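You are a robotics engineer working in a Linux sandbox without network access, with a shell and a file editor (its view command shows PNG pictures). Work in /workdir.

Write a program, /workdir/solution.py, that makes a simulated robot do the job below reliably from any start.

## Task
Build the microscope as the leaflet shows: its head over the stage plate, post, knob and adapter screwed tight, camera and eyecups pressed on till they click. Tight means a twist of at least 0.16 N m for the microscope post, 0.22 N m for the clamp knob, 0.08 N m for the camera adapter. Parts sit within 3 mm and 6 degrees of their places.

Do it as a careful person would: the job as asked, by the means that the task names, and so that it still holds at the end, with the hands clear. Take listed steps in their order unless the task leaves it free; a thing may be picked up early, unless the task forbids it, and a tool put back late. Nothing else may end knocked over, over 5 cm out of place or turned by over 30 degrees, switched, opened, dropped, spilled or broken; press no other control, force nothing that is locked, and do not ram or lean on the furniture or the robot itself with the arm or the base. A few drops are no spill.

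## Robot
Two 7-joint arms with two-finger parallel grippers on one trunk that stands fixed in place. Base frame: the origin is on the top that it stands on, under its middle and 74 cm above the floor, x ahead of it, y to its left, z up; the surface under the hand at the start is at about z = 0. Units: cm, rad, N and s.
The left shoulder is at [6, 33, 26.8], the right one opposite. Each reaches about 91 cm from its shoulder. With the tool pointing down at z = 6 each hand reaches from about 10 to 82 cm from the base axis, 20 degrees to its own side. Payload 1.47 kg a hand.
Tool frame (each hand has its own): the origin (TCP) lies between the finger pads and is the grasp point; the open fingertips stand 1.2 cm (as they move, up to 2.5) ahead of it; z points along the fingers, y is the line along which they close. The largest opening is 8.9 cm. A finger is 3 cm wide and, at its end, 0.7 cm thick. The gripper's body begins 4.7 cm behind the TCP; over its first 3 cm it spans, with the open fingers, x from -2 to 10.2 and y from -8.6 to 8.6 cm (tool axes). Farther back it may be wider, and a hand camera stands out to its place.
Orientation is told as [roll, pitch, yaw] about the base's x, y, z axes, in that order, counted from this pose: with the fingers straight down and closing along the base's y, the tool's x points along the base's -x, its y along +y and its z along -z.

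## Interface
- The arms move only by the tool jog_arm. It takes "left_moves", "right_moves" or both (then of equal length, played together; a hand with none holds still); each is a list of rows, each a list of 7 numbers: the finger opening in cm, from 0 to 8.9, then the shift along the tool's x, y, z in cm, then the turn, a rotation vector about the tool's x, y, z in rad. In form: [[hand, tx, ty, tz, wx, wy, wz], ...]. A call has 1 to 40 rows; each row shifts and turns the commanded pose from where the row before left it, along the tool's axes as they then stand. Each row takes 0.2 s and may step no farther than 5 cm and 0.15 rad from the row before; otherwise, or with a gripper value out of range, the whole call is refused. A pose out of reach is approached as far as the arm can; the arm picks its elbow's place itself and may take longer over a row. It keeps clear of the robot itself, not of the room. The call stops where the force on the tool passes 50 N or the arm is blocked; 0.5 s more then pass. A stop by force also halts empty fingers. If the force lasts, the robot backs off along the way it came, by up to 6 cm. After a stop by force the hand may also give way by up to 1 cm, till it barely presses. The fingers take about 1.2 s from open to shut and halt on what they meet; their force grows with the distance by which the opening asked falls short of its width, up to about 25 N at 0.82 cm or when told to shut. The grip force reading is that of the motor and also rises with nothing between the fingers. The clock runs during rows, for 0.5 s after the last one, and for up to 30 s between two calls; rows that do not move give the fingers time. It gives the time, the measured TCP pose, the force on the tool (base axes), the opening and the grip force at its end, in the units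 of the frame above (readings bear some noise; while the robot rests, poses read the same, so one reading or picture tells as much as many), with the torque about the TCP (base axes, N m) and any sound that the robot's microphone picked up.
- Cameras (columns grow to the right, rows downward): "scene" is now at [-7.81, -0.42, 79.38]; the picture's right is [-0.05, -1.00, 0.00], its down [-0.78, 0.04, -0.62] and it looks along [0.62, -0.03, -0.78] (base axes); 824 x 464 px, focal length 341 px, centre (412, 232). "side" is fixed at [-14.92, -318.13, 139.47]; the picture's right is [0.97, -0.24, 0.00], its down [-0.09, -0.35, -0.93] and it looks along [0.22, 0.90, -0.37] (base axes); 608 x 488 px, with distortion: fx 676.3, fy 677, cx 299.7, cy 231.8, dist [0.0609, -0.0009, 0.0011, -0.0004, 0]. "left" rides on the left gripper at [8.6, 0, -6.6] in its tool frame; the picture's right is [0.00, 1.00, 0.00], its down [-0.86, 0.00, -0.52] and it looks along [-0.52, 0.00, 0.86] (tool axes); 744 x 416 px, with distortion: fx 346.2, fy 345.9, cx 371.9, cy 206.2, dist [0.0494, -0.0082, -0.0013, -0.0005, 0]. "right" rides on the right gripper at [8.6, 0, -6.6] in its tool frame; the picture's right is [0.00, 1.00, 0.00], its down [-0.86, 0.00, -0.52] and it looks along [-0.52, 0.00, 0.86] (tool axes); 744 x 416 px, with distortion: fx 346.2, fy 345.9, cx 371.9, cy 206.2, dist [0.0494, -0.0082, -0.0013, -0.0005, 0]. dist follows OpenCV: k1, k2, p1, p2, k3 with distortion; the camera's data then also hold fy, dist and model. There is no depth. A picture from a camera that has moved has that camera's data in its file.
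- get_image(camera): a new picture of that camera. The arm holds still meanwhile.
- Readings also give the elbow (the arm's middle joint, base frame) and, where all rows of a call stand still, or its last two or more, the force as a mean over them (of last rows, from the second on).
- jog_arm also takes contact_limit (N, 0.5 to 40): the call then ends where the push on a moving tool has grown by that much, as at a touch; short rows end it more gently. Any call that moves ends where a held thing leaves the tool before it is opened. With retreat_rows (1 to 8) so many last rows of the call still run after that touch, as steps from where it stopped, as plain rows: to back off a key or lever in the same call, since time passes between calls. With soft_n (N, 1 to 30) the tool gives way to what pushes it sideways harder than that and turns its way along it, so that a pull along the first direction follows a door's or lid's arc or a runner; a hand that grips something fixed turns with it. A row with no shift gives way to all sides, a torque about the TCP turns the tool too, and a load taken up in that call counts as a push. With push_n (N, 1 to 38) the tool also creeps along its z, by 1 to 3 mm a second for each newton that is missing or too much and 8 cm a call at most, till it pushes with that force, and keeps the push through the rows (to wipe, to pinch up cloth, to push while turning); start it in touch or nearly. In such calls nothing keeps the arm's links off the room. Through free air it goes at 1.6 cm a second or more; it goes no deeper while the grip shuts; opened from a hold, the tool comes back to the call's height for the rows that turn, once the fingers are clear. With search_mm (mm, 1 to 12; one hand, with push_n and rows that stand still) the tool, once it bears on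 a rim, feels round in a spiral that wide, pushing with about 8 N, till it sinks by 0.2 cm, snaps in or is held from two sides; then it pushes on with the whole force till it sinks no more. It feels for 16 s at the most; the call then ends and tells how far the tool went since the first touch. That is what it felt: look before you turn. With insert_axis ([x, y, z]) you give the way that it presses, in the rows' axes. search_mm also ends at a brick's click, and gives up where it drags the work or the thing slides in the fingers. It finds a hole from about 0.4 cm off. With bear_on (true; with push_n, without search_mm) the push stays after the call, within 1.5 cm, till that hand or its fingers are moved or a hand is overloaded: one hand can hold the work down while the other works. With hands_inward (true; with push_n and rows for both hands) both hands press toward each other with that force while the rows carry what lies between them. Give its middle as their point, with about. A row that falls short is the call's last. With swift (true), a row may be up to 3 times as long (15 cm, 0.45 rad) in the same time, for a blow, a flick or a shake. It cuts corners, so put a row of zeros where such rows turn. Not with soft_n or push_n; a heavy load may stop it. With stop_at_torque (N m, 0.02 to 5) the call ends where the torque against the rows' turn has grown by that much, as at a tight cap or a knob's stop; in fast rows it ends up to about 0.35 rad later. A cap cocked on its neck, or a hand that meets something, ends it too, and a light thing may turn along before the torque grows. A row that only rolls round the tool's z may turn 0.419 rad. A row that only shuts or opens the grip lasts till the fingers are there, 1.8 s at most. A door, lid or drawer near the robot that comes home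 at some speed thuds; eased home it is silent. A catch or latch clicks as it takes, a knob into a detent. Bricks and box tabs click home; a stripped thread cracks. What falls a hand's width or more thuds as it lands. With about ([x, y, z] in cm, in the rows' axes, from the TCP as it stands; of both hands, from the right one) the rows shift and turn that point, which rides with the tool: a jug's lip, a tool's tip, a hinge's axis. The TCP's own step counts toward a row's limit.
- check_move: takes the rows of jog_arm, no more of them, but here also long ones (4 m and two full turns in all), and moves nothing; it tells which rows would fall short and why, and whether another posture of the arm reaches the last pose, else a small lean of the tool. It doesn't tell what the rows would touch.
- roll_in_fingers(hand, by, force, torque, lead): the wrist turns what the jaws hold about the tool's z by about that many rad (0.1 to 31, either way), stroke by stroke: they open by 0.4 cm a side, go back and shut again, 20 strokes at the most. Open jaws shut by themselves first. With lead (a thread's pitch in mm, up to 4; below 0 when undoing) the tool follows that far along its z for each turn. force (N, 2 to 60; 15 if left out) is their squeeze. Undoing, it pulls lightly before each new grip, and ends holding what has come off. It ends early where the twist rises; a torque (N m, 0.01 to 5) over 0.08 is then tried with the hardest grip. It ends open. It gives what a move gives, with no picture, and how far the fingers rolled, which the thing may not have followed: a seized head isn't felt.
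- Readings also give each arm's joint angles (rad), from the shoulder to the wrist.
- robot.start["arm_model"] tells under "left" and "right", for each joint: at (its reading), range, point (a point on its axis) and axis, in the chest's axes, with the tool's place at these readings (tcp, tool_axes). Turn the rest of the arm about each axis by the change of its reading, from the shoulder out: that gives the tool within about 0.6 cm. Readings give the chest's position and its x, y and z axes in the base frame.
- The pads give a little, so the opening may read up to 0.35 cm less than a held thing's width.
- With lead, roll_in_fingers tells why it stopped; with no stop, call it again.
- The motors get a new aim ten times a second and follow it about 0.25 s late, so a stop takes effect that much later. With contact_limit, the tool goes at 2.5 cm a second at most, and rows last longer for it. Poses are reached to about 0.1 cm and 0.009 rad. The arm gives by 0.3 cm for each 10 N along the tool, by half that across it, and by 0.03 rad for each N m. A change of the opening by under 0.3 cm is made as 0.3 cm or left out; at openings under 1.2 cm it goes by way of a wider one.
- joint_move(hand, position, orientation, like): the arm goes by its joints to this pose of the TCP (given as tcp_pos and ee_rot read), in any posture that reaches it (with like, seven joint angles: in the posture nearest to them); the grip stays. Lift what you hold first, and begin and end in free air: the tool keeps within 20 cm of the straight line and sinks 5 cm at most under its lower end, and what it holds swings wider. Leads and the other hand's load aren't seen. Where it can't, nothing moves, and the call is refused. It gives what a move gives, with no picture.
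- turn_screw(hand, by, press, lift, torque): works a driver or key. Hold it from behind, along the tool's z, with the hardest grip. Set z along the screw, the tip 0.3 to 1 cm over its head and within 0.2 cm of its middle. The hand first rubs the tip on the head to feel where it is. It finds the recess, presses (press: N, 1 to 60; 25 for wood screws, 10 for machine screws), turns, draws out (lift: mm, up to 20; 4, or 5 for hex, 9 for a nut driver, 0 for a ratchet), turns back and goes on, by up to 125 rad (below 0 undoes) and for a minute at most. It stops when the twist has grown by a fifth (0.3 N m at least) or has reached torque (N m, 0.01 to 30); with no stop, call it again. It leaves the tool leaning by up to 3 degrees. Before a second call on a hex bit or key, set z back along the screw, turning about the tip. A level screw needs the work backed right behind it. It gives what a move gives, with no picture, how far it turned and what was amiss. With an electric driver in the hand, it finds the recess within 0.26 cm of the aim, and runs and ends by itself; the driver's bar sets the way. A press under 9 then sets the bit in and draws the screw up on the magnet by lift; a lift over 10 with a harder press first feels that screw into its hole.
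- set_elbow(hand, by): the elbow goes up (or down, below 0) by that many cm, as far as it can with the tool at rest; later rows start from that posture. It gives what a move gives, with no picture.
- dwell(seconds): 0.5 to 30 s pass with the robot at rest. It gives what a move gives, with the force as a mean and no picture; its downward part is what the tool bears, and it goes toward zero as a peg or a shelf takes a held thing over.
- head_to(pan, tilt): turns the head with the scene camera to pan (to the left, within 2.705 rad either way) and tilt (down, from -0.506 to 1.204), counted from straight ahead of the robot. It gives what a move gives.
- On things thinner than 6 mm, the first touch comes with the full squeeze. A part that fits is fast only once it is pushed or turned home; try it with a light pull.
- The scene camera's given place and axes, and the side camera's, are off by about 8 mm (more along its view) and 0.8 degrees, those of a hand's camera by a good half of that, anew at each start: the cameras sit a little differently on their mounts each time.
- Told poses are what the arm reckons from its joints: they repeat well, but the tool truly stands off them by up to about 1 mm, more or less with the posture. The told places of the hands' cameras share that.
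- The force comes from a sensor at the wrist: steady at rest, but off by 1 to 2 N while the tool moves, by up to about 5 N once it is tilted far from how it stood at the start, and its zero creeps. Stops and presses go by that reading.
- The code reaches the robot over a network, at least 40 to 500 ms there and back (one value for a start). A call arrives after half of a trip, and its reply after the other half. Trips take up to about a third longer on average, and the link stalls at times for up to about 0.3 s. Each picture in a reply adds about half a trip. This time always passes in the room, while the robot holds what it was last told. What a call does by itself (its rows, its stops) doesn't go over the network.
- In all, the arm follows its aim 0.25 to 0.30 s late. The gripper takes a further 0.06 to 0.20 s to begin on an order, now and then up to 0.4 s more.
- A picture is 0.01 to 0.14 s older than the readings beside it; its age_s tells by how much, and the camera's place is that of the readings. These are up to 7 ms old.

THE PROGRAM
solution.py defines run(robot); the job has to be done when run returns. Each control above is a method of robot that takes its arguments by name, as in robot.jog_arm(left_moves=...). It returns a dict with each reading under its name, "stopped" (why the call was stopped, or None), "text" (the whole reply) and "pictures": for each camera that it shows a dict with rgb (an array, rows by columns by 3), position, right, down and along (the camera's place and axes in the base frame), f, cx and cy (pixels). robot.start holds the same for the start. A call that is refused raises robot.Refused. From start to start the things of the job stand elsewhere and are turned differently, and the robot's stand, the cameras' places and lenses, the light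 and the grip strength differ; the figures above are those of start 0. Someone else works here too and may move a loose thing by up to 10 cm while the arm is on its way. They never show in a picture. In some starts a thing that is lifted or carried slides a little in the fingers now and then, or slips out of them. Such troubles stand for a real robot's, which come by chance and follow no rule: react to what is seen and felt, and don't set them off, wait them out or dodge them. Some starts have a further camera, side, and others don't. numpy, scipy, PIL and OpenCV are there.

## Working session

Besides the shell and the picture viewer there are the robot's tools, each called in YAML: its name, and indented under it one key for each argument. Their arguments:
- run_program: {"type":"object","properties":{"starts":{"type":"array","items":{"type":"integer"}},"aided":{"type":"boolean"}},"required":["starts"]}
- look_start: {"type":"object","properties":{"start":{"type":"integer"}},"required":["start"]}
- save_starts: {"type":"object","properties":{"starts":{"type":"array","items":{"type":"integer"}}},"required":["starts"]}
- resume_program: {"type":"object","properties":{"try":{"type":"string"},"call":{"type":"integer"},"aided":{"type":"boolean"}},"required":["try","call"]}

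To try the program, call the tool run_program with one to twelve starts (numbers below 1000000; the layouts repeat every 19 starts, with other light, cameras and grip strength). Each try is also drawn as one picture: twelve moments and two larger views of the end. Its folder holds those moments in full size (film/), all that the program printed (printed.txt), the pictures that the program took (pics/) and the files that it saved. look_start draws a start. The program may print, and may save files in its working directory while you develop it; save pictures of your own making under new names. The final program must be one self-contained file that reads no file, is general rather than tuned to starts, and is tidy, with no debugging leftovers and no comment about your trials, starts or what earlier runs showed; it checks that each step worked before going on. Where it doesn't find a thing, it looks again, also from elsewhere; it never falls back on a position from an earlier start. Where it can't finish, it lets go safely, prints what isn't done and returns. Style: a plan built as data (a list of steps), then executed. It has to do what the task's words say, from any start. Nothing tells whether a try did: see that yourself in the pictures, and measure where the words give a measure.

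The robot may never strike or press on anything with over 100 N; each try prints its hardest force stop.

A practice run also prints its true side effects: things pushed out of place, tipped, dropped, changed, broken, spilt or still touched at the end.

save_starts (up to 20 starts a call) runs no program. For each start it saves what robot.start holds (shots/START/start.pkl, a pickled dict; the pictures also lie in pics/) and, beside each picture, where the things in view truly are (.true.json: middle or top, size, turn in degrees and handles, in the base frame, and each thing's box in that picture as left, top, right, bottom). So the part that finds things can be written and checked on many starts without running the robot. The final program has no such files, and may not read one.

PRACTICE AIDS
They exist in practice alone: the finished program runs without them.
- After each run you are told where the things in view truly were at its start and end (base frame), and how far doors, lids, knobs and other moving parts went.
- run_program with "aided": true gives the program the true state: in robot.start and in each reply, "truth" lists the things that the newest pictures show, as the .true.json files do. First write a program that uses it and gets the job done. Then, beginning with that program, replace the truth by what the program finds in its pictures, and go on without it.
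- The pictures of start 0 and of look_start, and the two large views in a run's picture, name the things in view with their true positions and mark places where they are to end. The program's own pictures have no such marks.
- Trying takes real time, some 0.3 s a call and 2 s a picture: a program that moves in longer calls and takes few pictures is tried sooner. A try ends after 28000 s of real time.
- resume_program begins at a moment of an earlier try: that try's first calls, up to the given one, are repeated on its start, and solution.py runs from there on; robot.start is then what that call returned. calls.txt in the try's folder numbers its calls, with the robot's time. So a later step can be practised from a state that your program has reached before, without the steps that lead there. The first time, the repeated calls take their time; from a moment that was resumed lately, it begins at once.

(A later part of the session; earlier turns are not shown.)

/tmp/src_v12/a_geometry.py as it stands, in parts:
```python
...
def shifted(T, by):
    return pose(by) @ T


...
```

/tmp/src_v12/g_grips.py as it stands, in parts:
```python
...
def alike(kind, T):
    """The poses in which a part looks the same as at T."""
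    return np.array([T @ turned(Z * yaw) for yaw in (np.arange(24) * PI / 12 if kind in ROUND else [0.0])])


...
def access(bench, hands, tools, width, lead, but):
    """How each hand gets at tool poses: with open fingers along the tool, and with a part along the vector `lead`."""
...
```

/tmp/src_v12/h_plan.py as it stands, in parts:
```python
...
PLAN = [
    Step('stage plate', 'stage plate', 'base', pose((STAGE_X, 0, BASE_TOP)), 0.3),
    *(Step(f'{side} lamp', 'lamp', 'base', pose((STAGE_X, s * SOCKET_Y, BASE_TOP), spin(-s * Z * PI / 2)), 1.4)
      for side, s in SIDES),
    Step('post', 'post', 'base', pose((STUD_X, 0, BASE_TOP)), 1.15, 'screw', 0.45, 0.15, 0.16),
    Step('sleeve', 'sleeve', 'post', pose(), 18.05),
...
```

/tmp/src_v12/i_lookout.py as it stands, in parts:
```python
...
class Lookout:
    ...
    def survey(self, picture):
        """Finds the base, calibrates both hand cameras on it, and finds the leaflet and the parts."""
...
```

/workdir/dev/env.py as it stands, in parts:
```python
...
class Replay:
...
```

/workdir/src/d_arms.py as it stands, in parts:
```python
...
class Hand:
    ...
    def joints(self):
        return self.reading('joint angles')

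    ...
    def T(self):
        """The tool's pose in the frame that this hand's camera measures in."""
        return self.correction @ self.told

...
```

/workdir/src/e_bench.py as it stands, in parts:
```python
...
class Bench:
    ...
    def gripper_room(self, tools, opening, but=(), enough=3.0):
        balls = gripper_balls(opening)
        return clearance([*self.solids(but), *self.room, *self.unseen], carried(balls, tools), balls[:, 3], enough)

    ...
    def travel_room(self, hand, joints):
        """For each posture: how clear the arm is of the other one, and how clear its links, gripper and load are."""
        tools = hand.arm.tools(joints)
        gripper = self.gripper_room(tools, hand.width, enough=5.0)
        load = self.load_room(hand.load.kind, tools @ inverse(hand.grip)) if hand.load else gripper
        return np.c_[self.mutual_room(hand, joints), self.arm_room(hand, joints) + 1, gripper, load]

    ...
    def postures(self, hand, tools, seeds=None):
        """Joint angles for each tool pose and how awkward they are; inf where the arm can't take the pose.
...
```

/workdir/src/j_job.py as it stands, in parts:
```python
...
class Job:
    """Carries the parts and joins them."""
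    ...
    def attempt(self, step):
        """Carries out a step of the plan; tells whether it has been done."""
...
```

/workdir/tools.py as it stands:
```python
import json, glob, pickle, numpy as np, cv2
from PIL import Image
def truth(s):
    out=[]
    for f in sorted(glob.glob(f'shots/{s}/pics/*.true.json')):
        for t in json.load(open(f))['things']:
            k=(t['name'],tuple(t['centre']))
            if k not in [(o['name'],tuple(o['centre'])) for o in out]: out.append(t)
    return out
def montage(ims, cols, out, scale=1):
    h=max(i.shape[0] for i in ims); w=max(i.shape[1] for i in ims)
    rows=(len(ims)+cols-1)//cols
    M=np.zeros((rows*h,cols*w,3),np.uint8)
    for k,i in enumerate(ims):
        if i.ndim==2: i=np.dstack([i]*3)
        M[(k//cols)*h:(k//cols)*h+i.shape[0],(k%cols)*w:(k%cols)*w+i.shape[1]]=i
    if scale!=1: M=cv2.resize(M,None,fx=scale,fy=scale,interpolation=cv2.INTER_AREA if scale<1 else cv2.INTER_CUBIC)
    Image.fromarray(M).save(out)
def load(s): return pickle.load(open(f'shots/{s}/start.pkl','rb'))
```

```bash
cd /workdir && cat > dev/t70.py <<'E'
from env import *
import env
run,check=sys.argv[1:3]
r=Replay(run); 
class Stop(BaseException): pass
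env.note=lambda *a:None
old=Job.come_near
def come_near(s,hand,thing,T,grip,width,lead):
    try: return old(s,hand,thing,T,grip,width,lead)
    except NoWay:
        poses=alike(thing.kind,T); b=s.bench; tools=poses@grip
        [res]=access(b,[hand],tools,width,lead,[thing]); print('call',r.n,'cost',res.cost)
        print('shut room',b.gripper_room(tools,width,[thing])); print('grip',grip[:3,3],grip[:3,2],'T',T[:3,3])
        print('open',b.gripper_room(tools,width+0.8,[thing])); print('lead',b.gripper_room(shifted(tools,lead),width,[thing]))
        print('post',b.postures(hand,tools)[1])
        j=res.shut_joints if hand.load else res.open_joints; ok=np.isfinite(res.cost)
        if ok.any(): print('travel room',b.travel_room(hand,j[ok]),'now',b.travel_room(hand,hand.joints[None]))
        raise Stop
Job.come_near=come_near
job=Job(r)
try:
    job.lookout.survey(r.start['pictures']['scene'])
    for step in PLAN: job.attempt(step)
except Stop: pass
E
(python3 dev/t70.py 51_155 x > /tmp/a.txt 2>&1 & python3 dev/t70.py 51_161 x > /tmp/b.txt 2>&1; wait); python3 dev/t70.py 51_148 x > /tmp/c.txt 2>&1; tail -n 22 /tmp/a.txt /tmp/b.txt /tmp/c.txt
```

```text
==> /tmp/a.txt <==
call 92 cost [inf inf inf inf inf inf inf inf inf inf inf inf inf inf inf inf inf inf inf inf inf inf inf inf]
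shut room [-0.12 -0.12 -0.12 -0.12 -0.12 -0.12 -0.12 -0.12 -0.12 -0.12 -0.12 -0.12 -0.12 -0.12 -0.12 -0.12 -0.12 -0.12 -0.12 -0.12 -0.12 -0.12 -0.12 -0.12]
grip [-0.06  0.01  2.36] [ 0.    0.01 -1.  ] T [52.06  1.99  2.3 ]
open [0.09 0.09 0.09 0.09 0.09 0.09 0.09 0.09 0.09 0.09 0.09 0.09 0.09 0.09 0.09 0.09 0.09 0.09 0.09 0.09 0.09 0.09 0.09 0.09]
lead [3. 3. 3. 3. 3. 3. 3. 3. 3. 3. 3. 3. 3. 3. 3. 3. 3. 3. 3. 3. 3. 3. 3. 3.]
post [0.91 0.23 0.2  0.18 0.15 0.12 0.1  0.07 0.05 0.02 0.01 0.04 0.06 0.09 0.11 0.14 0.17 0.19 0.22 0.64 1.42 2.2   inf 1.68]

==> /tmp/b.txt <==
call 179 cost [inf]
shut room [0.11]
grip [0.02 2.32 3.72] [ 0.   -0.75 -0.67] T [47.07 -4.5   2.38]
open [0.26]
lead [3.]
post [1.83]

==> /tmp/c.txt <==
call 56 cost [ inf  inf  inf  inf  inf  inf  inf  inf  inf  inf  inf  inf  inf  inf  inf  inf  inf  inf  inf  inf 3.77  inf  inf  inf]
shut room [-0.02 -0.03 -0.04 -0.05 -0.06 -0.06 -0.06 -0.05 -0.04 -0.02 -0.02 -0.04 -0.05 -0.16 -0.06 -0.06 -0.05 -0.53 -1.6  -0.02 -0.    0.01  0.01 -0.15]
grip [0.15 0.   2.5 ] [-0.2   0.   -0.98] T [24.8  35.39 -0.14]
open [ 0.06  0.13  0.12  0.11  0.11  0.11  0.11  0.12  0.13  0.15  0.15  0.13 -0.07 -0.27  0.11  0.11  0.11 -0.53 -1.6   0.15  0.17  0.18  0.19 -0.4 ]
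lead [ 2.21  3.    3.    3.    3.    3.    3.    3.    3.    3.    1.77  0.22  0.31  1.88  2.85  1.44 -0.5  -1.81  0.66  2.81  2.83  1.4   0.03  0.61]
post [ inf  inf  inf  inf  inf  inf  inf  inf  inf  inf  inf  inf  inf  inf  inf  inf  inf  inf  inf  inf 1.04 0.52 0.92 2.37]
travel room [[2.85 5.51 1.35 1.35]] now [[3.9  6.   3.93 3.93]]
```

```bash
cd /workdir && ls && wc -l src/*.py
```

```text
build.py
dev
pics
runs
shots
solution.py
src
start0
tools.py
   210 src/a_geometry.py
    99 src/b_parts.py
   292 src/c_vision.py
   296 src/d_arms.py
   202 src/e_bench.py
   262 src/f_survey.py
   354 src/g_grips.py
    59 src/h_plan.py
   314 src/i_lookout.py
   444 src/j_job.py
  2532 total
```

```bash
cd /workdir && cp -r src /tmp/src_v13 && cp solution.py /tmp/solution_v13.py && cat src/i_lookout.py
```

```text
# ---------------------------------------------------------------- looking

SEEKING_ORDER = ('head', 'focus arm', 'sleeve', 'post', 'camera', 'knob', 'stage plate', 'eyepiece', 'eyepiece',
                 'adapter', 'lamp', 'lamp', 'eyecup', 'eyecup')
# How far a built part, with all on it, may have moved since it was seen: along and about its own axes.
PLAY = {'base': (0.3, 0.3, 0.08, 0.005, 0.005, 0.03), 'focus arm': (0.06, 0.06, 0.04, 0.012, 0.012, 0.04),
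        'head': (0.08, 0.08, 0.04, 0.012, 0.012, 0.08)}
# How a held part may have moved between the fingers, in the tool's axes.
SMALL_SLIDES = [np.eye(4), *(pose(s * 0.7 * axis) for s in (-1, 1) for axis in (X, Z)),
                *(turned(s * 0.15 * Y) for s in (-1, 1))]
LARGE_SLIDES = [*(pose((0.7 * x, 0, 0.7 * z)) for x in range(-3, 4) for z in range(5)),
                *(turned(s * angle * Y) for s in (-1, 1) for angle in (0.3, 0.45, 0.6, 0.8))]
# Each station of a sweep: x and y of its target on the mat, and the camera's distance, heading and dip.
FIRST_SWEEP = ((0, 24, 38, PI / 2, 1.3), (-12, 24, 36, PI, 1.2), (0, 26, 38, -PI / 2, 1.3), (10, 22, 34, 0, 1.15))
SECOND_SWEEP = ((-18, 8, 34, PI, 1.3), (-12, 32, 28, 2.4, 1.2), (8, 36, 28, 0.8, 1.2), (12, 10, 28, 0, 1.3))


class Lookout:
    """Takes the hand cameras to where they see well, and keeps the bench's poses up to date."""

    def __init__(self, bench):
        self.bench = bench

    def look_along(self, hand, target, distance, heading, dip):
        """A view from about the given direction, or None."""
        changes = [(turn, -rise) for turn in (0, 0.3, -0.3, 0.6, -0.6) for rise in (0, 0.1, 0.2)]
        tools = [vantage(target, distance, heading + turn, dip + sink) for turn, sink in changes]
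        index = self.bench.go_to_any(hand, tools, np.abs(changes) @ (6, 10))
        return None if index is None else hand.look()

    def look_at(self, hand, thing, earlier=(), distance=18.0):
        """A view of a thing from a free side, unlike the sides that the `earlier` eyes see it from."""
        middle, others = thing.middle(), self.bench.solids([thing])
        points = apply(thing.T, hull_points(thing.kind)[::9])
        distance += 0.5 * np.linalg.norm(np.ptp(points, axis=0))
        tools = [vantage(middle, distance + farther, heading, dip) for farther in (0, 7)
                 for heading in np.arange(12) * PI / 6 for dip in (0.6, 0.8, 1.0, 1.25)]
        costs = []
        for tool in tools:
            eye = (tool @ CAMERA_MOUNT)[:3, 3]
            hidden = first_hit(others, eye, unit(points - eye))[0] < np.linalg.norm(points - eye, axis=1) - 0.5
            alike_view = sum(ramp(angle_between(eye - middle, other - middle), 0.9, 0.2) for other in earlier)
            costs.append(8 * hidden.mean() + 4 * alike_view + 0.2 * np.linalg.norm(eye - middle))
        if self.bench.go_to_any(hand, tools, np.array(costs)) is None:
            raise NoWay(f'the {hand.side} hand finds no view of the {thing.kind}')
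        return hand.look()

    def look_twice(self, hand, thing):
        first = self.look_at(hand, thing)
        return [first, self.look_at(hand, thing, [first.eye])]

    def look_around(self, hand, target, distance):
        """Views of a place from above, from three sides; a far place is viewed from as near as the arm gets."""
        self.bench.give_way_to(hand)
        out = (target - hand.arm.points[1]) * (1, 1, 0)
        target = target - unit(out) * max(np.linalg.norm(out) - 60, 0)
        views = [self.look_along(hand, target, distance, heading * hand.outward, 1.3)
                 for heading in (-PI / 2, PI, PI / 2)]
        return [view for view in views if view]

    def sweep(self, hand, stations=FIRST_SWEEP):
        """Views of the hand's half of the bench."""
        side, mat = hand.outward, self.bench.one('mat').T
        views = [self.look_along(hand, apply(mat, (x, side * y + 2, 0)), distance, side * heading, dip)
                 for x, y, distance, heading, dip in stations]
        return [view for view in views if view]

    def sweep_all(self, first, stations):
        views = []
        for hand in (first, self.bench.other(first)):
            self.bench.give_way_to(hand)
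            views += self.sweep(hand, stations)
        return views

    def assume_base(self, base, berth=6.0):
        """Lays the bench out around the base; the parts, and the easel give or take `berth`, are not yet seen."""
        bench = self.bench
        base = pose((*base[:2, 3], MAT_TOP), spin(Z * yaw_of(base)))
        mat = shifted(base, -Z * MAT_TOP)
        bench.set_room(pose(mat[:3, 3]))
        bench.built['base'] = Thing('base', base, True)
        bench.things = [Thing('mat', mat), bench.built['base']]
        bench.unseen = [block('white', (-27, 24), (-42, 48), (0, 13), T=pose(mat[:3, 3])),
                        *(s.moved(pose((x, y, 0))) for x in (17.5, mat[0, 3] - 25) for y in (-berth, berth)
                          for s in MODELS['leaflet'])]

    def seek_base_from_above(self, picture):
        scene = View(picture)
        scene.set_white(white_of([scene]))
        self.assume_base(pose(seek_base([scene], (25, -45), (80, 45), 0.5)[1][:3, 3]))

    def park_both(self):
        """Takes the hands up and aside; for an arm that stands within the easel's berth, the berth is narrowed."""
        bench, base = self.bench, self.bench.one('base').T
        for hand in bench.hands:
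            for berth in (6, 4, 2, 0):
                self.assume_base(base, berth)
                with suppress(NoWay):
                    bench.park(hand)
                    break
        self.assume_base(base)

    def calibrate_on_base(self, hand):
        """Views of the base on which the hand's camera has been calibrated, and the base's pose in them."""
        bench = self.bench
        for distance in (28, 34, 25):
            base = bench.one('base').T
            views = self.look_around(hand, apply(base, 1.3 * Z), distance)
            base, strength = calibrate(hand, views, base) if len(views) > 1 else (base, 0.0)
            note('calibrated', hand.side, len(views), base[:2, 3], yaw_of(base), strength)
            if strength > 0.4:
                return views, base
            hand.mount = np.eye(4)
            bench.park(hand)
            self.seek_base_from_above(hand.call('get_image', camera='scene')['pictures']['scene'])
        raise Trouble('the base is not to be seen')

    def find_things(self, views):
        """The things that the views show, and whether all of them are seen well enough."""
        bench, mat = self.bench, self.bench.one('mat').T
        chart = Chart(views, mat[:2, 3] + (-30, -42), mat[:2, 3] + (25, 50), 0.25, bench.ground)
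        found = [find_leaflet(views, mat)]
        known = [bench.one('base'), Thing('fixtures', mat), Thing('leaflet', found[0][1])]
        for kind in SEEKING_ORDER:
            found.append(find_part(bench, chart, kind, known))
            known.append(Thing(kind, found[-1][1]))
            note('found', kind, known[-1].T[:3, 3], found[-1][0])
        return known[1:], min(strength for strength, _ in found) >= SEEN

    def survey(self, picture):
        """Finds the base, calibrates both hand cameras on it, and finds the leaflet and the parts."""
        bench, views, bases = self.bench, [], []
        self.seek_base_from_above(picture)
        self.park_both()
        for hand in bench.hands:
            base_views, base = self.calibrate_on_base(hand)
            bases.append(base)
            hand.bias = (bases[0] - base)[:3, 3]
            self.assume_base(bases[0])
            views += base_views + self.sweep(hand)
        things, sure = self.find_things(views)
        if not sure:
            things, _ = self.find_things(views + self.sweep_all(hand, SECOND_SWEEP))
        bench.things, bench.unseen = bench.things + things, []

    def refit(self, thing, views):
        """Corrects a part's pose by close views; returns how well it is seen."""
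        others = self.bench.solids([thing])
        if thing.sunk:
            play = (0.08, 0.005, 0.005) if thing.built else (0.5, 0.1, 0.1)
            freedom = freedom_on_ground(thing.kind, thing.T, 0.3, *play)
            T, strength = fit(views, MODELS[thing.kind], thing.T, freedom, others, (8, 4, 2))
        else:
            T, strength = max((fit_loose(views, thing.kind, start, others, shift=0.4)
                               for start in leanings(self.bench, thing.kind, thing.T)), key=lambda f: f[1])
        note('refit', thing.kind, (T - thing.T)[:3, 3], 'up', T[2, :3], strength)
        if strength >= SEEN:
            thing.T = T
        return strength

    def is_gone(self, thing, view):
        """Whether a view that should show a part shows that it is no longer in its place."""
        others = self.bench.solids([thing])
        if hidden_share(view, thing, others) > 0.6:
            return False
        shifts = thing.T[:3, :3].T @ swing(Z, thing.middle() - view.eye) * (0.3, 0.3, 0.03)
        T, strength = fit([view], MODELS[thing.kind], thing.T, np.vstack([shifts, np.zeros((3, 3))]), others)
        note('there', thing.kind, (T - thing.T)[:3, 3], strength)
        return strength < 0.15 or gap(T, thing.T)[0] > 0.45

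    def seek_near(self, thing, views, reach, middle=None):
        """How well a part is seen at its likeliest place within `reach` of where it was, and its pose there."""
        bench, middle = self.bench, thing.middle()[:2] if middle is None else middle
        known = [other for other in bench.things if other is not thing and other.kind != 'mat'] + thing.mirages
        chart = Chart(views, middle - reach, middle + reach, 0.25, bench.ground, bench.solids([thing]))
        strength, T = find_part(bench, chart, thing.kind, known, thing.upset)
        note('seek', thing.kind, None if T is None else T[:3, 2:].T, strength)
        return strength, T

    def find_again(self, thing, hand):
        """Looks for a part that has moved or fallen: first around where it was, then twice over the whole bench."""
        bench, target, was = self.bench, np.r_[thing.middle()[:2], 1.0], thing.T
        bench.unseen = [block('white', (-14, 14), (-14, 14), (0, 12), T=pose(target))]
        bench.unseen += thing.solids() if thing.sunk else []
        thing.T = pose(target * (1, 1, 0)) @ all_rests(thing.kind)[0]
        try:
            views = self.look_around(hand, target, 34)
            strength, T = self.seek_near(thing, views, 17) if views else (0.0, None)
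            for stations, enough in ((FIRST_SWEEP, WELL_SEEN + 0.1), (SECOND_SWEEP, WELL_SEEN)):
                if strength < enough:
                    views += self.sweep_all(hand, stations)
                    strength, T = self.seek_near(thing, views, 48, bench.one('mat').T[:2, 3])
        finally:
            bench.unseen, thing.T = [], was if thing.sunk else thing.T
        if strength < SEEN:
            thing.missed = []
            raise Lost(f'the {thing.kind} is not to be found')
        thing.T, thing.sunk = T, 0.0

    def examine(self, hand, thing):
        """Finds a loose part's exact pose from two close views, and returns them."""
        if any(gap(thing.T, mirage.T)[0] < 2.5 for mirage in thing.mirages):
            self.find_again(thing, hand)
        for _ in range(2):
            self.bench.give_way_to(hand)
            views = self.look_twice(hand, thing)
            strength = self.refit(thing, views)
            if strength < (PLAINLY_SEEN if thing.upset else WELL_SEEN) and not thing.sunk:
                other_strength, T = self.seek_near(thing, views, 13)
                if other_strength > max(strength + 0.05, SEEN):
                    thing.T = T
                    strength = self.refit(thing, views)
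            if strength >= SEEN:
                thing.T = right_end_up(thing, views, self.bench.solids([thing]))
                return views
            self.find_again(thing, hand)
        raise Trouble(f'the {thing.kind} is not seen clearly')

    def refit_microscope(self, views, place):
        """Corrects the poses of all that is built, as they show around a place; returns how well they are seen."""
        bench = self.bench
        names = [name for name in PLAY if name in bench.built]
        groups, play = [bench.riders(name) for name in names], np.array([PLAY[name] for name in names])
        groups = [[thing for thing in group if thing not in upper] for group, upper in zip(groups, [*groups[1:], []])]
        frames = [pose(place), *(group[0].T for group in groups[1:])]
        bodies = [([s.moved(inverse(frame)) for thing in group for s in thing.solids()], bench.solids(group))
                  for frame, group in zip(frames, groups)]

        def poses(values):
            chain, move = [], np.eye(4)
            for frame, change in zip(frames, values.reshape(-1, 6) * play):
                chain.append(move @ nudged(frame, change))
                move = chain[-1] @ inverse(frame)
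            return chain

        values, strength = fit_linked(views, bodies, poses, play.size, (14, 8, 4, 2))
        note('microscope', values.reshape(-1, 6) * play * (1, 1, 1, 57.3, 57.3, 57.3), strength)
        if strength >= SEEN:
            found = poses(values)
            level = pose(found[0][:3, 3], spin(Z * yaw_of(found[0]))) @ inverse(found[0])
            for group, frame, T in zip(groups, frames, found):
                for thing in group:
                    thing.T = level @ T @ inverse(frame) @ thing.T
        return strength

    def review(self, hand, thing):
        """Views of a part on the microscope, by which all that is built has been placed anew, even if it was moved."""
        bench, base = self.bench, self.bench.built['base'].T
        views = self.look_twice(hand, thing)
        if self.refit_microscope(views, thing.middle()) < WELL_SEEN:
            views += self.look_around(hand, base[:3, 3], 42)
            found = seek_base(views, base[:2, 3] - 25, base[:2, 3] + 25, 0.3)[1]
            for rider in bench.riders('base'):
                rider.T = found @ inverse(base) @ rider.T
            self.refit_microscope(views, found[:3, 3])
        return views

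    def sight_seat(self, step, view, held):
        """The pose of a seat as a close view shows it: by the built solids around its mouth, then by its host."""
        bench, seat = self.bench, self.bench.seat_of(step)
        T = mouth = pose(apply(seat, step.depth * Z))
        for things, slack in ((list(bench.built.values()), 0.3), ([bench.built[step.host]], 0.1)):
            solids = [s.moved(inverse(mouth)) for thing in things for s in thing.solids()
                      if s.distance(mouth[:3, 3]) < 10]
            others, freedom = [*bench.solids(things), *held.solids()], np.diag([slack, slack, 0.08, 0, 0, 0])[:, :3]
            found, strength = fit([view], solids, T, freedom, others, (8, 4, 2) if slack > 0.1 else (3, 2))
            if strength < WELL_SEEN and slack > 0.1:
                found, strength = max((fit([view], solids, shifted(T, 0.5 * np.array(by)), freedom, others, (8, 4, 2))
                                       for by in (0 * X, X, -X, Y, -Y)), key=lambda f: f[1])
            note('sight', (found - mouth)[:3, 3], strength)
            T = found if strength >= SEEN else T
        return T @ inverse(mouth) @ seat

    def refit_load(self, hand, view):
        """Corrects how the held part sits in the fingers, where it may have slid or tipped; False if it isn't seen.

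        One view tells distance poorly, so a small change along the line of sight is not believed.
        """
        thing, grip = hand.load, hand.grip
        if thing.kind in GIVE and hand.width < hand.load_width - 0.3:  # squashed out of shape
            return True
        at, axes = grip[:3, 3], grip[:3, :3].T
        shifts = [np.r_[axis * size, 0, 0, 0] for axis, size in zip(axes, (0.3, 0.05, 0.3))]
        turns = [np.r_[np.cross(at, axis), axis] * size for axis, size in zip(axes, (0.01, 0.06, 0.01))]
        pinched = min(MODELS[thing.kind], key=lambda s: s.distance(apply(grip, (fingertip(hand.width) - 1) * Z)))
        if pinched.corner == pinched.half[0] and thing.kind not in ROUND:  # a round piece may roll between the pads
            turns.append(0.08 * np.r_[np.cross(pinched.T[:3, 3], pinched.T[:3, 2]), pinched.T[:3, 2]])
        was, freedom = view.tool @ inverse(grip), np.transpose(shifts + turns)
        T, strength = fit([view], MODELS[thing.kind], was, freedom, (), (4, 3, 2))
        for slides in (SMALL_SLIDES, LARGE_SLIDES):
            fits = [fit([view], MODELS[thing.kind], view.tool @ slide @ inverse(grip), freedom, (), (12, 6, 3, 2))
                    for slide in slides]
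            note('load fits', strength, np.sort([f[1] for f in fits])[::-1][:5])
            better = [f for f in fits if f[1] > max(strength + 0.1, 0.27)]
            T, strength = max([(T, strength), *better], key=lambda f: f[1])
            if strength >= WELL_SEEN:
                break
        moved, sight = apply(T, at) - apply(was, at), unit(apply(was, at) - view.eye)
        T = shifted(T, -sight * (moved @ sight) * ramp(np.linalg.norm(moved), 0.45, 0.25))
        note('load', thing.kind, (inverse(view.tool) @ T @ grip)[:3, 3], spin_vector((inverse(view.tool) @ T @ grip)[:3, :3]), 'sight', moved @ sight, strength)
        if strength >= SEEN:
            hand.grip = inverse(T) @ view.tool
        return strength >= SEEN or thing.kind in GIVE

    def seat_error(self, step, thing, views):
        """Fits a part at its seat; returns how well it is seen there, and its shift and turn from the seat."""
        bench = self.bench
        seat, others = bench.seat_of(step), bench.solids([thing])
        freedom = freedom_on_ground(thing.kind, seat, 0.3, 0.3, 0.05, 0.1)
        T, strength = fit(views, MODELS[thing.kind], seat, freedom, others)
        error = inverse(seat) @ T
        note('seated', step.name, error[:3, 3], spin_vector(error[:3, :3]) * 57.3, strength)
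        return strength, error[:3, 3], spin_vector(error[:3, :3])
```

```bash
cd /workdir && cat src/f_survey.py
```

```text
# ---------------------------------------------------------------- finding things

MAT_COLOUR = np.array([0.425, 0.68, 0.535])
SEEN, WELL_SEEN, PLAINLY_SEEN = 0.2, 0.32, 0.52


def white_of(views):
    """How a camera reads white, judged by the green mat, since white itself may be overexposed."""
    rgb = np.vstack([view.raw[::2, ::2].reshape(-1, 3) for view in views]).astype(float)
    green = (rgb[:, 1] > 1.25 * rgb[:, 0]) & (rgb[:, 1] > 1.08 * rgb[:, 2]) & (rgb[:, 1] > 30)
    return np.percentile(rgb[green], 80, axis=0) / MAT_COLOUR if green.sum() > 200 else np.percentile(rgb, 90, axis=0)


def seek_base(views, low, high, cell):
    """The rough pose of the white base on its green mat, with a score."""
    pattern = [block('green', (-14, 14), (-16, 16), (0, MAT_TOP)), *Thing('base', pose(Z * MAT_TOP)).solids()]
    score, T = Chart(views, low, high, cell).seek(pattern, np.arange(-0.3, 0.31, 0.05), 1)[0]
    return score, shifted(T, Z * MAT_TOP)


def calibrate(hand, views, base):
    """Finds how the hand's camera really sits, and the base's pose, from views of the base."""
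    hand.white = white_of(views)
    for view in views:
        view.set_white(hand.white)
    base = seek_base(views, base[:2, 3] - 20, base[:2, 3] + 20, 0.3)[1]
    prior = np.array([0.4, 0.4, 0.4, 0.01, 0.01, 0.01, 1, 1, 0.05, 1e-3, 1e-3, 0.03])
    values, strength = np.zeros(12), 0.0
    for reach in (14, 9, 5, 3, 2):
        outlines = outlines_of(views, MODELS['base'], nudged(base, values[6:]))
        for outline in outlines:
            outline.search(nudged(base, values[6:]), reach)

        def slips(guess):
            return [o.slip(nudged(base, guess[6:]), nudged(o.view.told, guess[:6])) for o in outlines]

        values = settle(outlines, slips, max(0.7, reach / 2), prior / 2, values)
        strength = support(outlines, slips(values))
        hand.mount = nudged(np.eye(4), values[:6])
        for view in views:
            view.set_mount(hand.mount)
    return nudged(base, values[6:]), strength


def resting(kind, axes):
    """The pose at the origin in which a model that is turned by `axes` stands on z = 0."""
    points = hull_points(kind) @ np.transpose(axes)
    return pose(-np.r_[(points.min(0) + points.max(0))[:2] / 2, points[:, 2].min()], axes)


def usual_rests(kind):
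    """How a part lies when it is laid out."""
    if kind == 'lamp':
        return [resting(kind, spin(X * s * PI / 2 - s * X * 0.04)) for s in (-1, 1)]
    if kind == 'post':
        return [shifted(resting(kind, spin(Y * PI / 2)), Z * 0.45)]
    return [resting(kind, np.eye(3))]


@cache
def all_rests(kind):
    """How a part may lie after a fall: on any face of its hull that has the centre of mass over it."""
    volumes = [s.half[2] * (np.prod(s.half[:2]) - np.prod(s.half[:2] - s.wall) * bool(s.wall)) for s in MODELS[kind]]
    faces = -ConvexHull(hull_points(kind) - np.average([s.T[:3, 3] for s in MODELS[kind]], 0, volumes)).equations
    faces = faces[np.argsort(faces[:, 3])]
    ups, heights, found = faces[:, :3], faces[:, 3], []
    for up in ups[(heights[:, None] * ups @ ups.T <= heights + 1e-4).all(1)]:
        up = np.array([-math.hypot(*up[:2]), 0, up[2]]) if kind in ROUND else up
        if all(up @ other < 0.95 for other in found) and (up[2] > -0.99 or kind not in (*ENDS_ALIKE, 'lamp', 'post')):
            found.append(up)
    return [resting(kind, swing(up, Z)) for up in found]


def useful_rests(thing):
    """How a part may be put down, the best for a new grip first: upright, or for a lamp on its side. Last, as it is."""
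    best = Y * math.copysign(1, thing.T[2, 1]) if thing.kind == 'lamp' else Z
    return [*sorted(all_rests(thing.kind), key=lambda rest: -rest[2, :3] @ best), resting(thing.kind, thing.T[:3, :3])]


def freedom_on_ground(kind, T, shift, lift, tilt, turn):
    """The motions of a part at rest that a fit may use, as columns in the part's own axes."""
    back, middle = T[:3, :3].T, Thing(kind, np.eye(4)).middle()
    columns = [np.r_[back @ v, 0, 0, 0] for v in (X * shift, Y * shift, Z * lift)]
    for v in (X * tilt, Y * tilt, Z * turn):
        about = back @ v * ((1, 1, 0) if kind in ROUND else 1)
        columns.append(np.r_[np.cross(middle, about), about])
    return np.transpose(columns)


def fit_loose(views, kind, T, others, reaches=(8, 4, 2), shift=0.6):
    return fit(views, MODELS[kind], T, freedom_on_ground(kind, T, shift, 0.25, 0.1, 0.2), others, reaches)


def leanings(bench, kind, T):
    """The pose T of a part and, if it is a small one over a step in the ground, that pose tipped down the step."""
    points = apply(T, hull_points(kind))
    heights = bench.ground(points[:, :2] + np.array([(0.6, 0.6), (-0.6, -0.6)])[:, None]).mean(0)
    uphill, middle, poses = unit(np.r_[(heights - heights.mean()) @ points[:, :2], 0]), pose(points.mean(0)), [T]
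    for lean in (0.15, 0.3) if np.ptp(heights) and np.ptp(points[:, :2], axis=0).max() < 8 else ():
        leaning = middle @ turned(np.cross(uphill, Z) * lean) @ inverse(middle) @ T
        corners = apply(leaning, hull_points(kind))
        poses.append(shifted(leaning, Z * (bench.ground(corners[:, :2]) - corners[:, 2]).max()))
    return poses


@cache
def skin(kind):
    """Points spread over a model's surface, with their outward normals and their colours."""
    def distances(points):
        return np.array([s.distance(points) for s in MODELS[kind]])

    corners = hull_points(kind)
    points = np.random.default_rng(0).uniform(corners.min(0) - 0.5, corners.max(0) + 0.5, (20000, 3))
    points = points[np.abs(distances(points).min(0) - 0.25) < 0.1][:160]
    apart = distances(points)
    normals = unit(np.stack([distances(points + 0.01 * axis).min(0) - apart.min(0) for axis in (X, Y, Z)], -1))
    colours = np.array([COLOURS.index(s.colour) for s in MODELS[kind]])[apart.argmin(0)]
    return points - normals * apart.min(0)[:, None], normals, colours


def likeness(view, shares, kind, poses):
    """For each pose, how well a picture shows a part's colours on it and lacks them just outside its outline."""
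    points, normals, colours = skin(kind)
    eyes = np.einsum('nij,ni->nj', poses[:, :3, :3], view.eye - poses[:, :3, 3])
    facing, score = unit(eyes) @ normals.T, 0.0
    for out, weights, gain in ((-0.1, ramp(facing, 0, 0.5), 1.0), (0.35, ramp(np.abs(facing), 0.4, 0.1), -0.5)):
        pixels = np.clip(view.project(carried(points + out * normals, poses)), 0, view.size - 1).astype(int)
        weights = weights / np.sqrt(np.bincount(colours)[colours])
        shown = shares[colours, pixels[..., 1], pixels[..., 0]]
        score = score + gain * (weights * shown).sum(1) / (weights.sum(1) + 0.1)
    return score


def tumbled_poses(bench, shares, kind, place):
    """Some unlike poses around a place in which a part, leaning in any way, matches its colours in some views.

    `shares` maps each view to its colours. A swarm of poses is shaken less and less, and each time those that match
    best and lie lowest are kept.
    """
    rng, middle = np.random.default_rng(0), Thing(kind, np.eye(4)).middle()
    rests = np.array(all_rests(kind))[rng.integers(len(all_rests(kind)), size=1200), :3, :3]
    axes, at = spin(np.outer(rng.uniform(-PI, PI, len(rests)), Z)) @ rests, np.tile(place * (1, 1, 0), (len(rests), 1))
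    for shake in (1.0, 0.8, 0.6, 0.45, 0.3, 0.2, 0.12, 0.08):
        axes = spin(rng.normal(0, 0.35 * shake, at.shape)) @ axes
        at = at + rng.normal(0, shake, at.shape) * (1.2, 1.2, 0.8)
        poses = np.tile(np.eye(4), (len(at), 1, 1))
        poses[:, :3, :3], poses[:, :3, 3] = axes, at - axes @ middle
        points = carried(skin(kind)[0][:60], poses)
        rise = np.maximum((bench.ground(points[..., :2]) - points[..., 2]).max(1) - 0.15, 0)
        at[:, 2], poses[:, 2, 3] = at[:, 2] + rise, poses[:, 2, 3] + rise
        match = np.mean([likeness(view, share, kind, poses) for view, share in shares.items()], 0)
        order = np.argsort(0.035 * at[:, 2] - match)
        marks = (axes[:, :, 2] if kind in ROUND else axes.reshape(-1, 9))[order[:300]]
        rivals = np.tril(np.linalg.norm(marks[:, None] - marks, axis=-1) < 0.6, -1).sum(1)
        kept = np.repeat(order[:300][rivals < 8][:50], 10)
        axes, at = axes[kept], at[kept]
    return poses[order[:300][rivals == 0][:4]]


def shows_mark(view, kind, T, others):
    """1 where a view shows the dark hole under a knob or the grey disc on a camera at pose T, -1 where it lacks."""
    end = T if kind == 'knob' else T @ pose(3.8 * Z, spin(X * PI))
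    sight = end[:3, 3] - view.eye
    if unit(sight) @ end[:3, 2] < 0.3 or first_hit(others, view.eye, unit(sight)[None])[0] < np.linalg.norm(sight):
        return 0
    rings = view.project(apply(end, [[spin(Z * k * PI / 4) @ X * radius for k in range(8)] for radius in (0.15, 1.15)]))
    middle, face = view.read(view.rgb, rings)[..., 0].mean(1)
    marked = middle < 0.55 * face if kind == 'knob' else view.read(view.colour[BLUE], rings[1]).mean() < 0.5
    return 1 if marked else -1


def right_end_up(thing, views, others):
    """A part's pose, or that pose turned end for end if the part is round and the views show it so."""
    kind, body = thing.kind, max(MODELS[thing.kind], key=lambda s: s.half.prod()).T
    poses = [thing.T, thing.T @ body @ turned(X * PI) @ inverse(body)]
    if kind in ENDS_ALIKE:
        return max(poses, key=lambda T: T[2, 2])
    if kind in ('knob', 'camera') and (thing.upset or thing.T[2, 2] < 0.95):
        return max(poses, key=lambda T: sum(shows_mark(view, kind, T, others) for view in views) + 0.5 * T[2, 2])
    if kind not in ROUND or thing.T[2, 2] > 0.95:
        return thing.T
    fits = [fit_loose(views, kind, T, others) for T in poses]
    worth = [strength * sum(likeness(view, view.colour, kind, T[None])[0] for view in views) for T, strength in fits]
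    return fits[1][0] if worth[1] > 1.05 * worth[0] else thing.T


def overlap(a, b):
    """How deep two things reach into each other, narrow hollows counted as filled."""
    return max(-clearance([s.filled() for s in two.solids()], carried(model_balls(one.kind), one.T[None]),
                          model_balls(one.kind)[:, 3])[0] for one, two in ((a, b), (b, a)))


def hidden_share(view, thing, others=()):
    """How much of a thing lies outside a view or behind the fingers or other solids."""
    points = apply(thing.T, hull_points(thing.kind)[::5])
    depth = first_hit([*view.screens, *others], view.eye, unit(points - view.eye))[0]
    return np.mean(~view.inside(view.project(points), 10) | (depth < np.linalg.norm(points - view.eye, axis=1) - 0.5))


def best_views(views, thing, others, count=3):
    """The views that show a thing nearest and most fully."""
    return sorted(views, key=lambda view: np.linalg.norm(thing.middle() - view.eye)
                  * (1 + 4 * hidden_share(view, thing, others)))[:count]


def seek_part(bench, chart, kind, known, fallen):
    """How well a part is seen at its likeliest place that no known thing takes up, and its fitted pose there.

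    It lies as it was laid out, unless it has `fallen`.
    """
    found, count = [], 6 if fallen else 4
    for rest in usual_rests(kind) + all_rests(kind) * fallen:
        solids = [s.moved(rest) for s in MODELS[kind]]
        upright = kind in ROUND and abs(rest[2, 2]) > 0.9
        for score, T in chart.seek(solids, [0.0] if upright else np.arange(36) * PI / 18, 3 * count):
            found.append((score, Thing(kind, T @ rest)))
    found.sort(key=lambda f: -f[0])
    others = [s for thing in known for s in thing.solids()]

    def is_free(thing, depth=0.8, among=known):
        return all(overlap(thing, other) < depth for other in among)

    def try_out(score, views, start, reaches=(6, 3, 2)):
        T, strength = fit_loose(views, kind, start, others, reaches)
        strength *= ramp(np.mean([hidden_share(view, Thing(kind, T), others) for view in views]), 0.8, 0.35)
        if is_free(Thing(kind, T), among=[o for o in known if o.built or o.kind == kind or strength < WELL_SEEN]):
            fitted.append((strength * max(score, 0) ** 0.5 * (1.15 if T[2, 2] > 0.95 else 1), strength, T))

    likeliest = list(islice((f for f in found if is_free(f[1])), count))
    fitted = [(0.0, 0.0, (likeliest or found)[0][1].T)]
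    for score, thing in likeliest:
        for start in leanings(bench, kind, thing.T):
            try_out(score, best_views(chart.views, thing, others), start)
    places = []
    for score, thing in found:
        if not fallen or len(places) == 4 or max(fitted, key=lambda f: f[0])[1] > PLAINLY_SEEN:
            break
        if all(np.linalg.norm(thing.middle() - place) > 3 for place in places) and is_free(thing, 2.0):
            places.append(thing.middle())
            views = best_views(chart.views, thing, others)
            for start in tumbled_poses(bench, {view: chart.colours[view] for view in views}, kind, thing.middle()):
                try_out(score, views, start, (8, 6, 4, 3, 2))
    return max(fitted, key=lambda f: f[0])[1:]


def find_part(bench, chart, kind, known, upset=False):
    """Seeks a part as it was laid out, and in any pose if that fails or it is known to be upset."""
    laid = (-1.0, None) if upset else seek_part(bench, chart, kind, known, False)
    if laid[0] >= WELL_SEEN + 0.1 * (kind == 'lamp'):
        return laid
    fallen = seek_part(bench, chart, kind, known, True)
    return fallen if fallen[0] > laid[0] + 0.08 else laid


def find_leaflet(views, mat):
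    """How well the easel is seen at its likeliest place behind the mat, and its pose there."""
    chart = Chart(views, (5, -55), (mat[0, 3] - 5, 50), 0.6)
    behind = chart.grid[..., 0] < mat[0, 3] - 23.5
    fits = [fit(views, MODELS['leaflet'], T, freedom_on_ground('leaflet', T, 3, 0.01, 0.001, 0.1), (), (20, 10, 5, 2))
            for _, T in chart.seek(MODELS['leaflet'], np.arange(-0.5, 0.51, 0.035), 4, 3, behind)]
    return max(fits, key=lambda f: f[1])[::-1]
```

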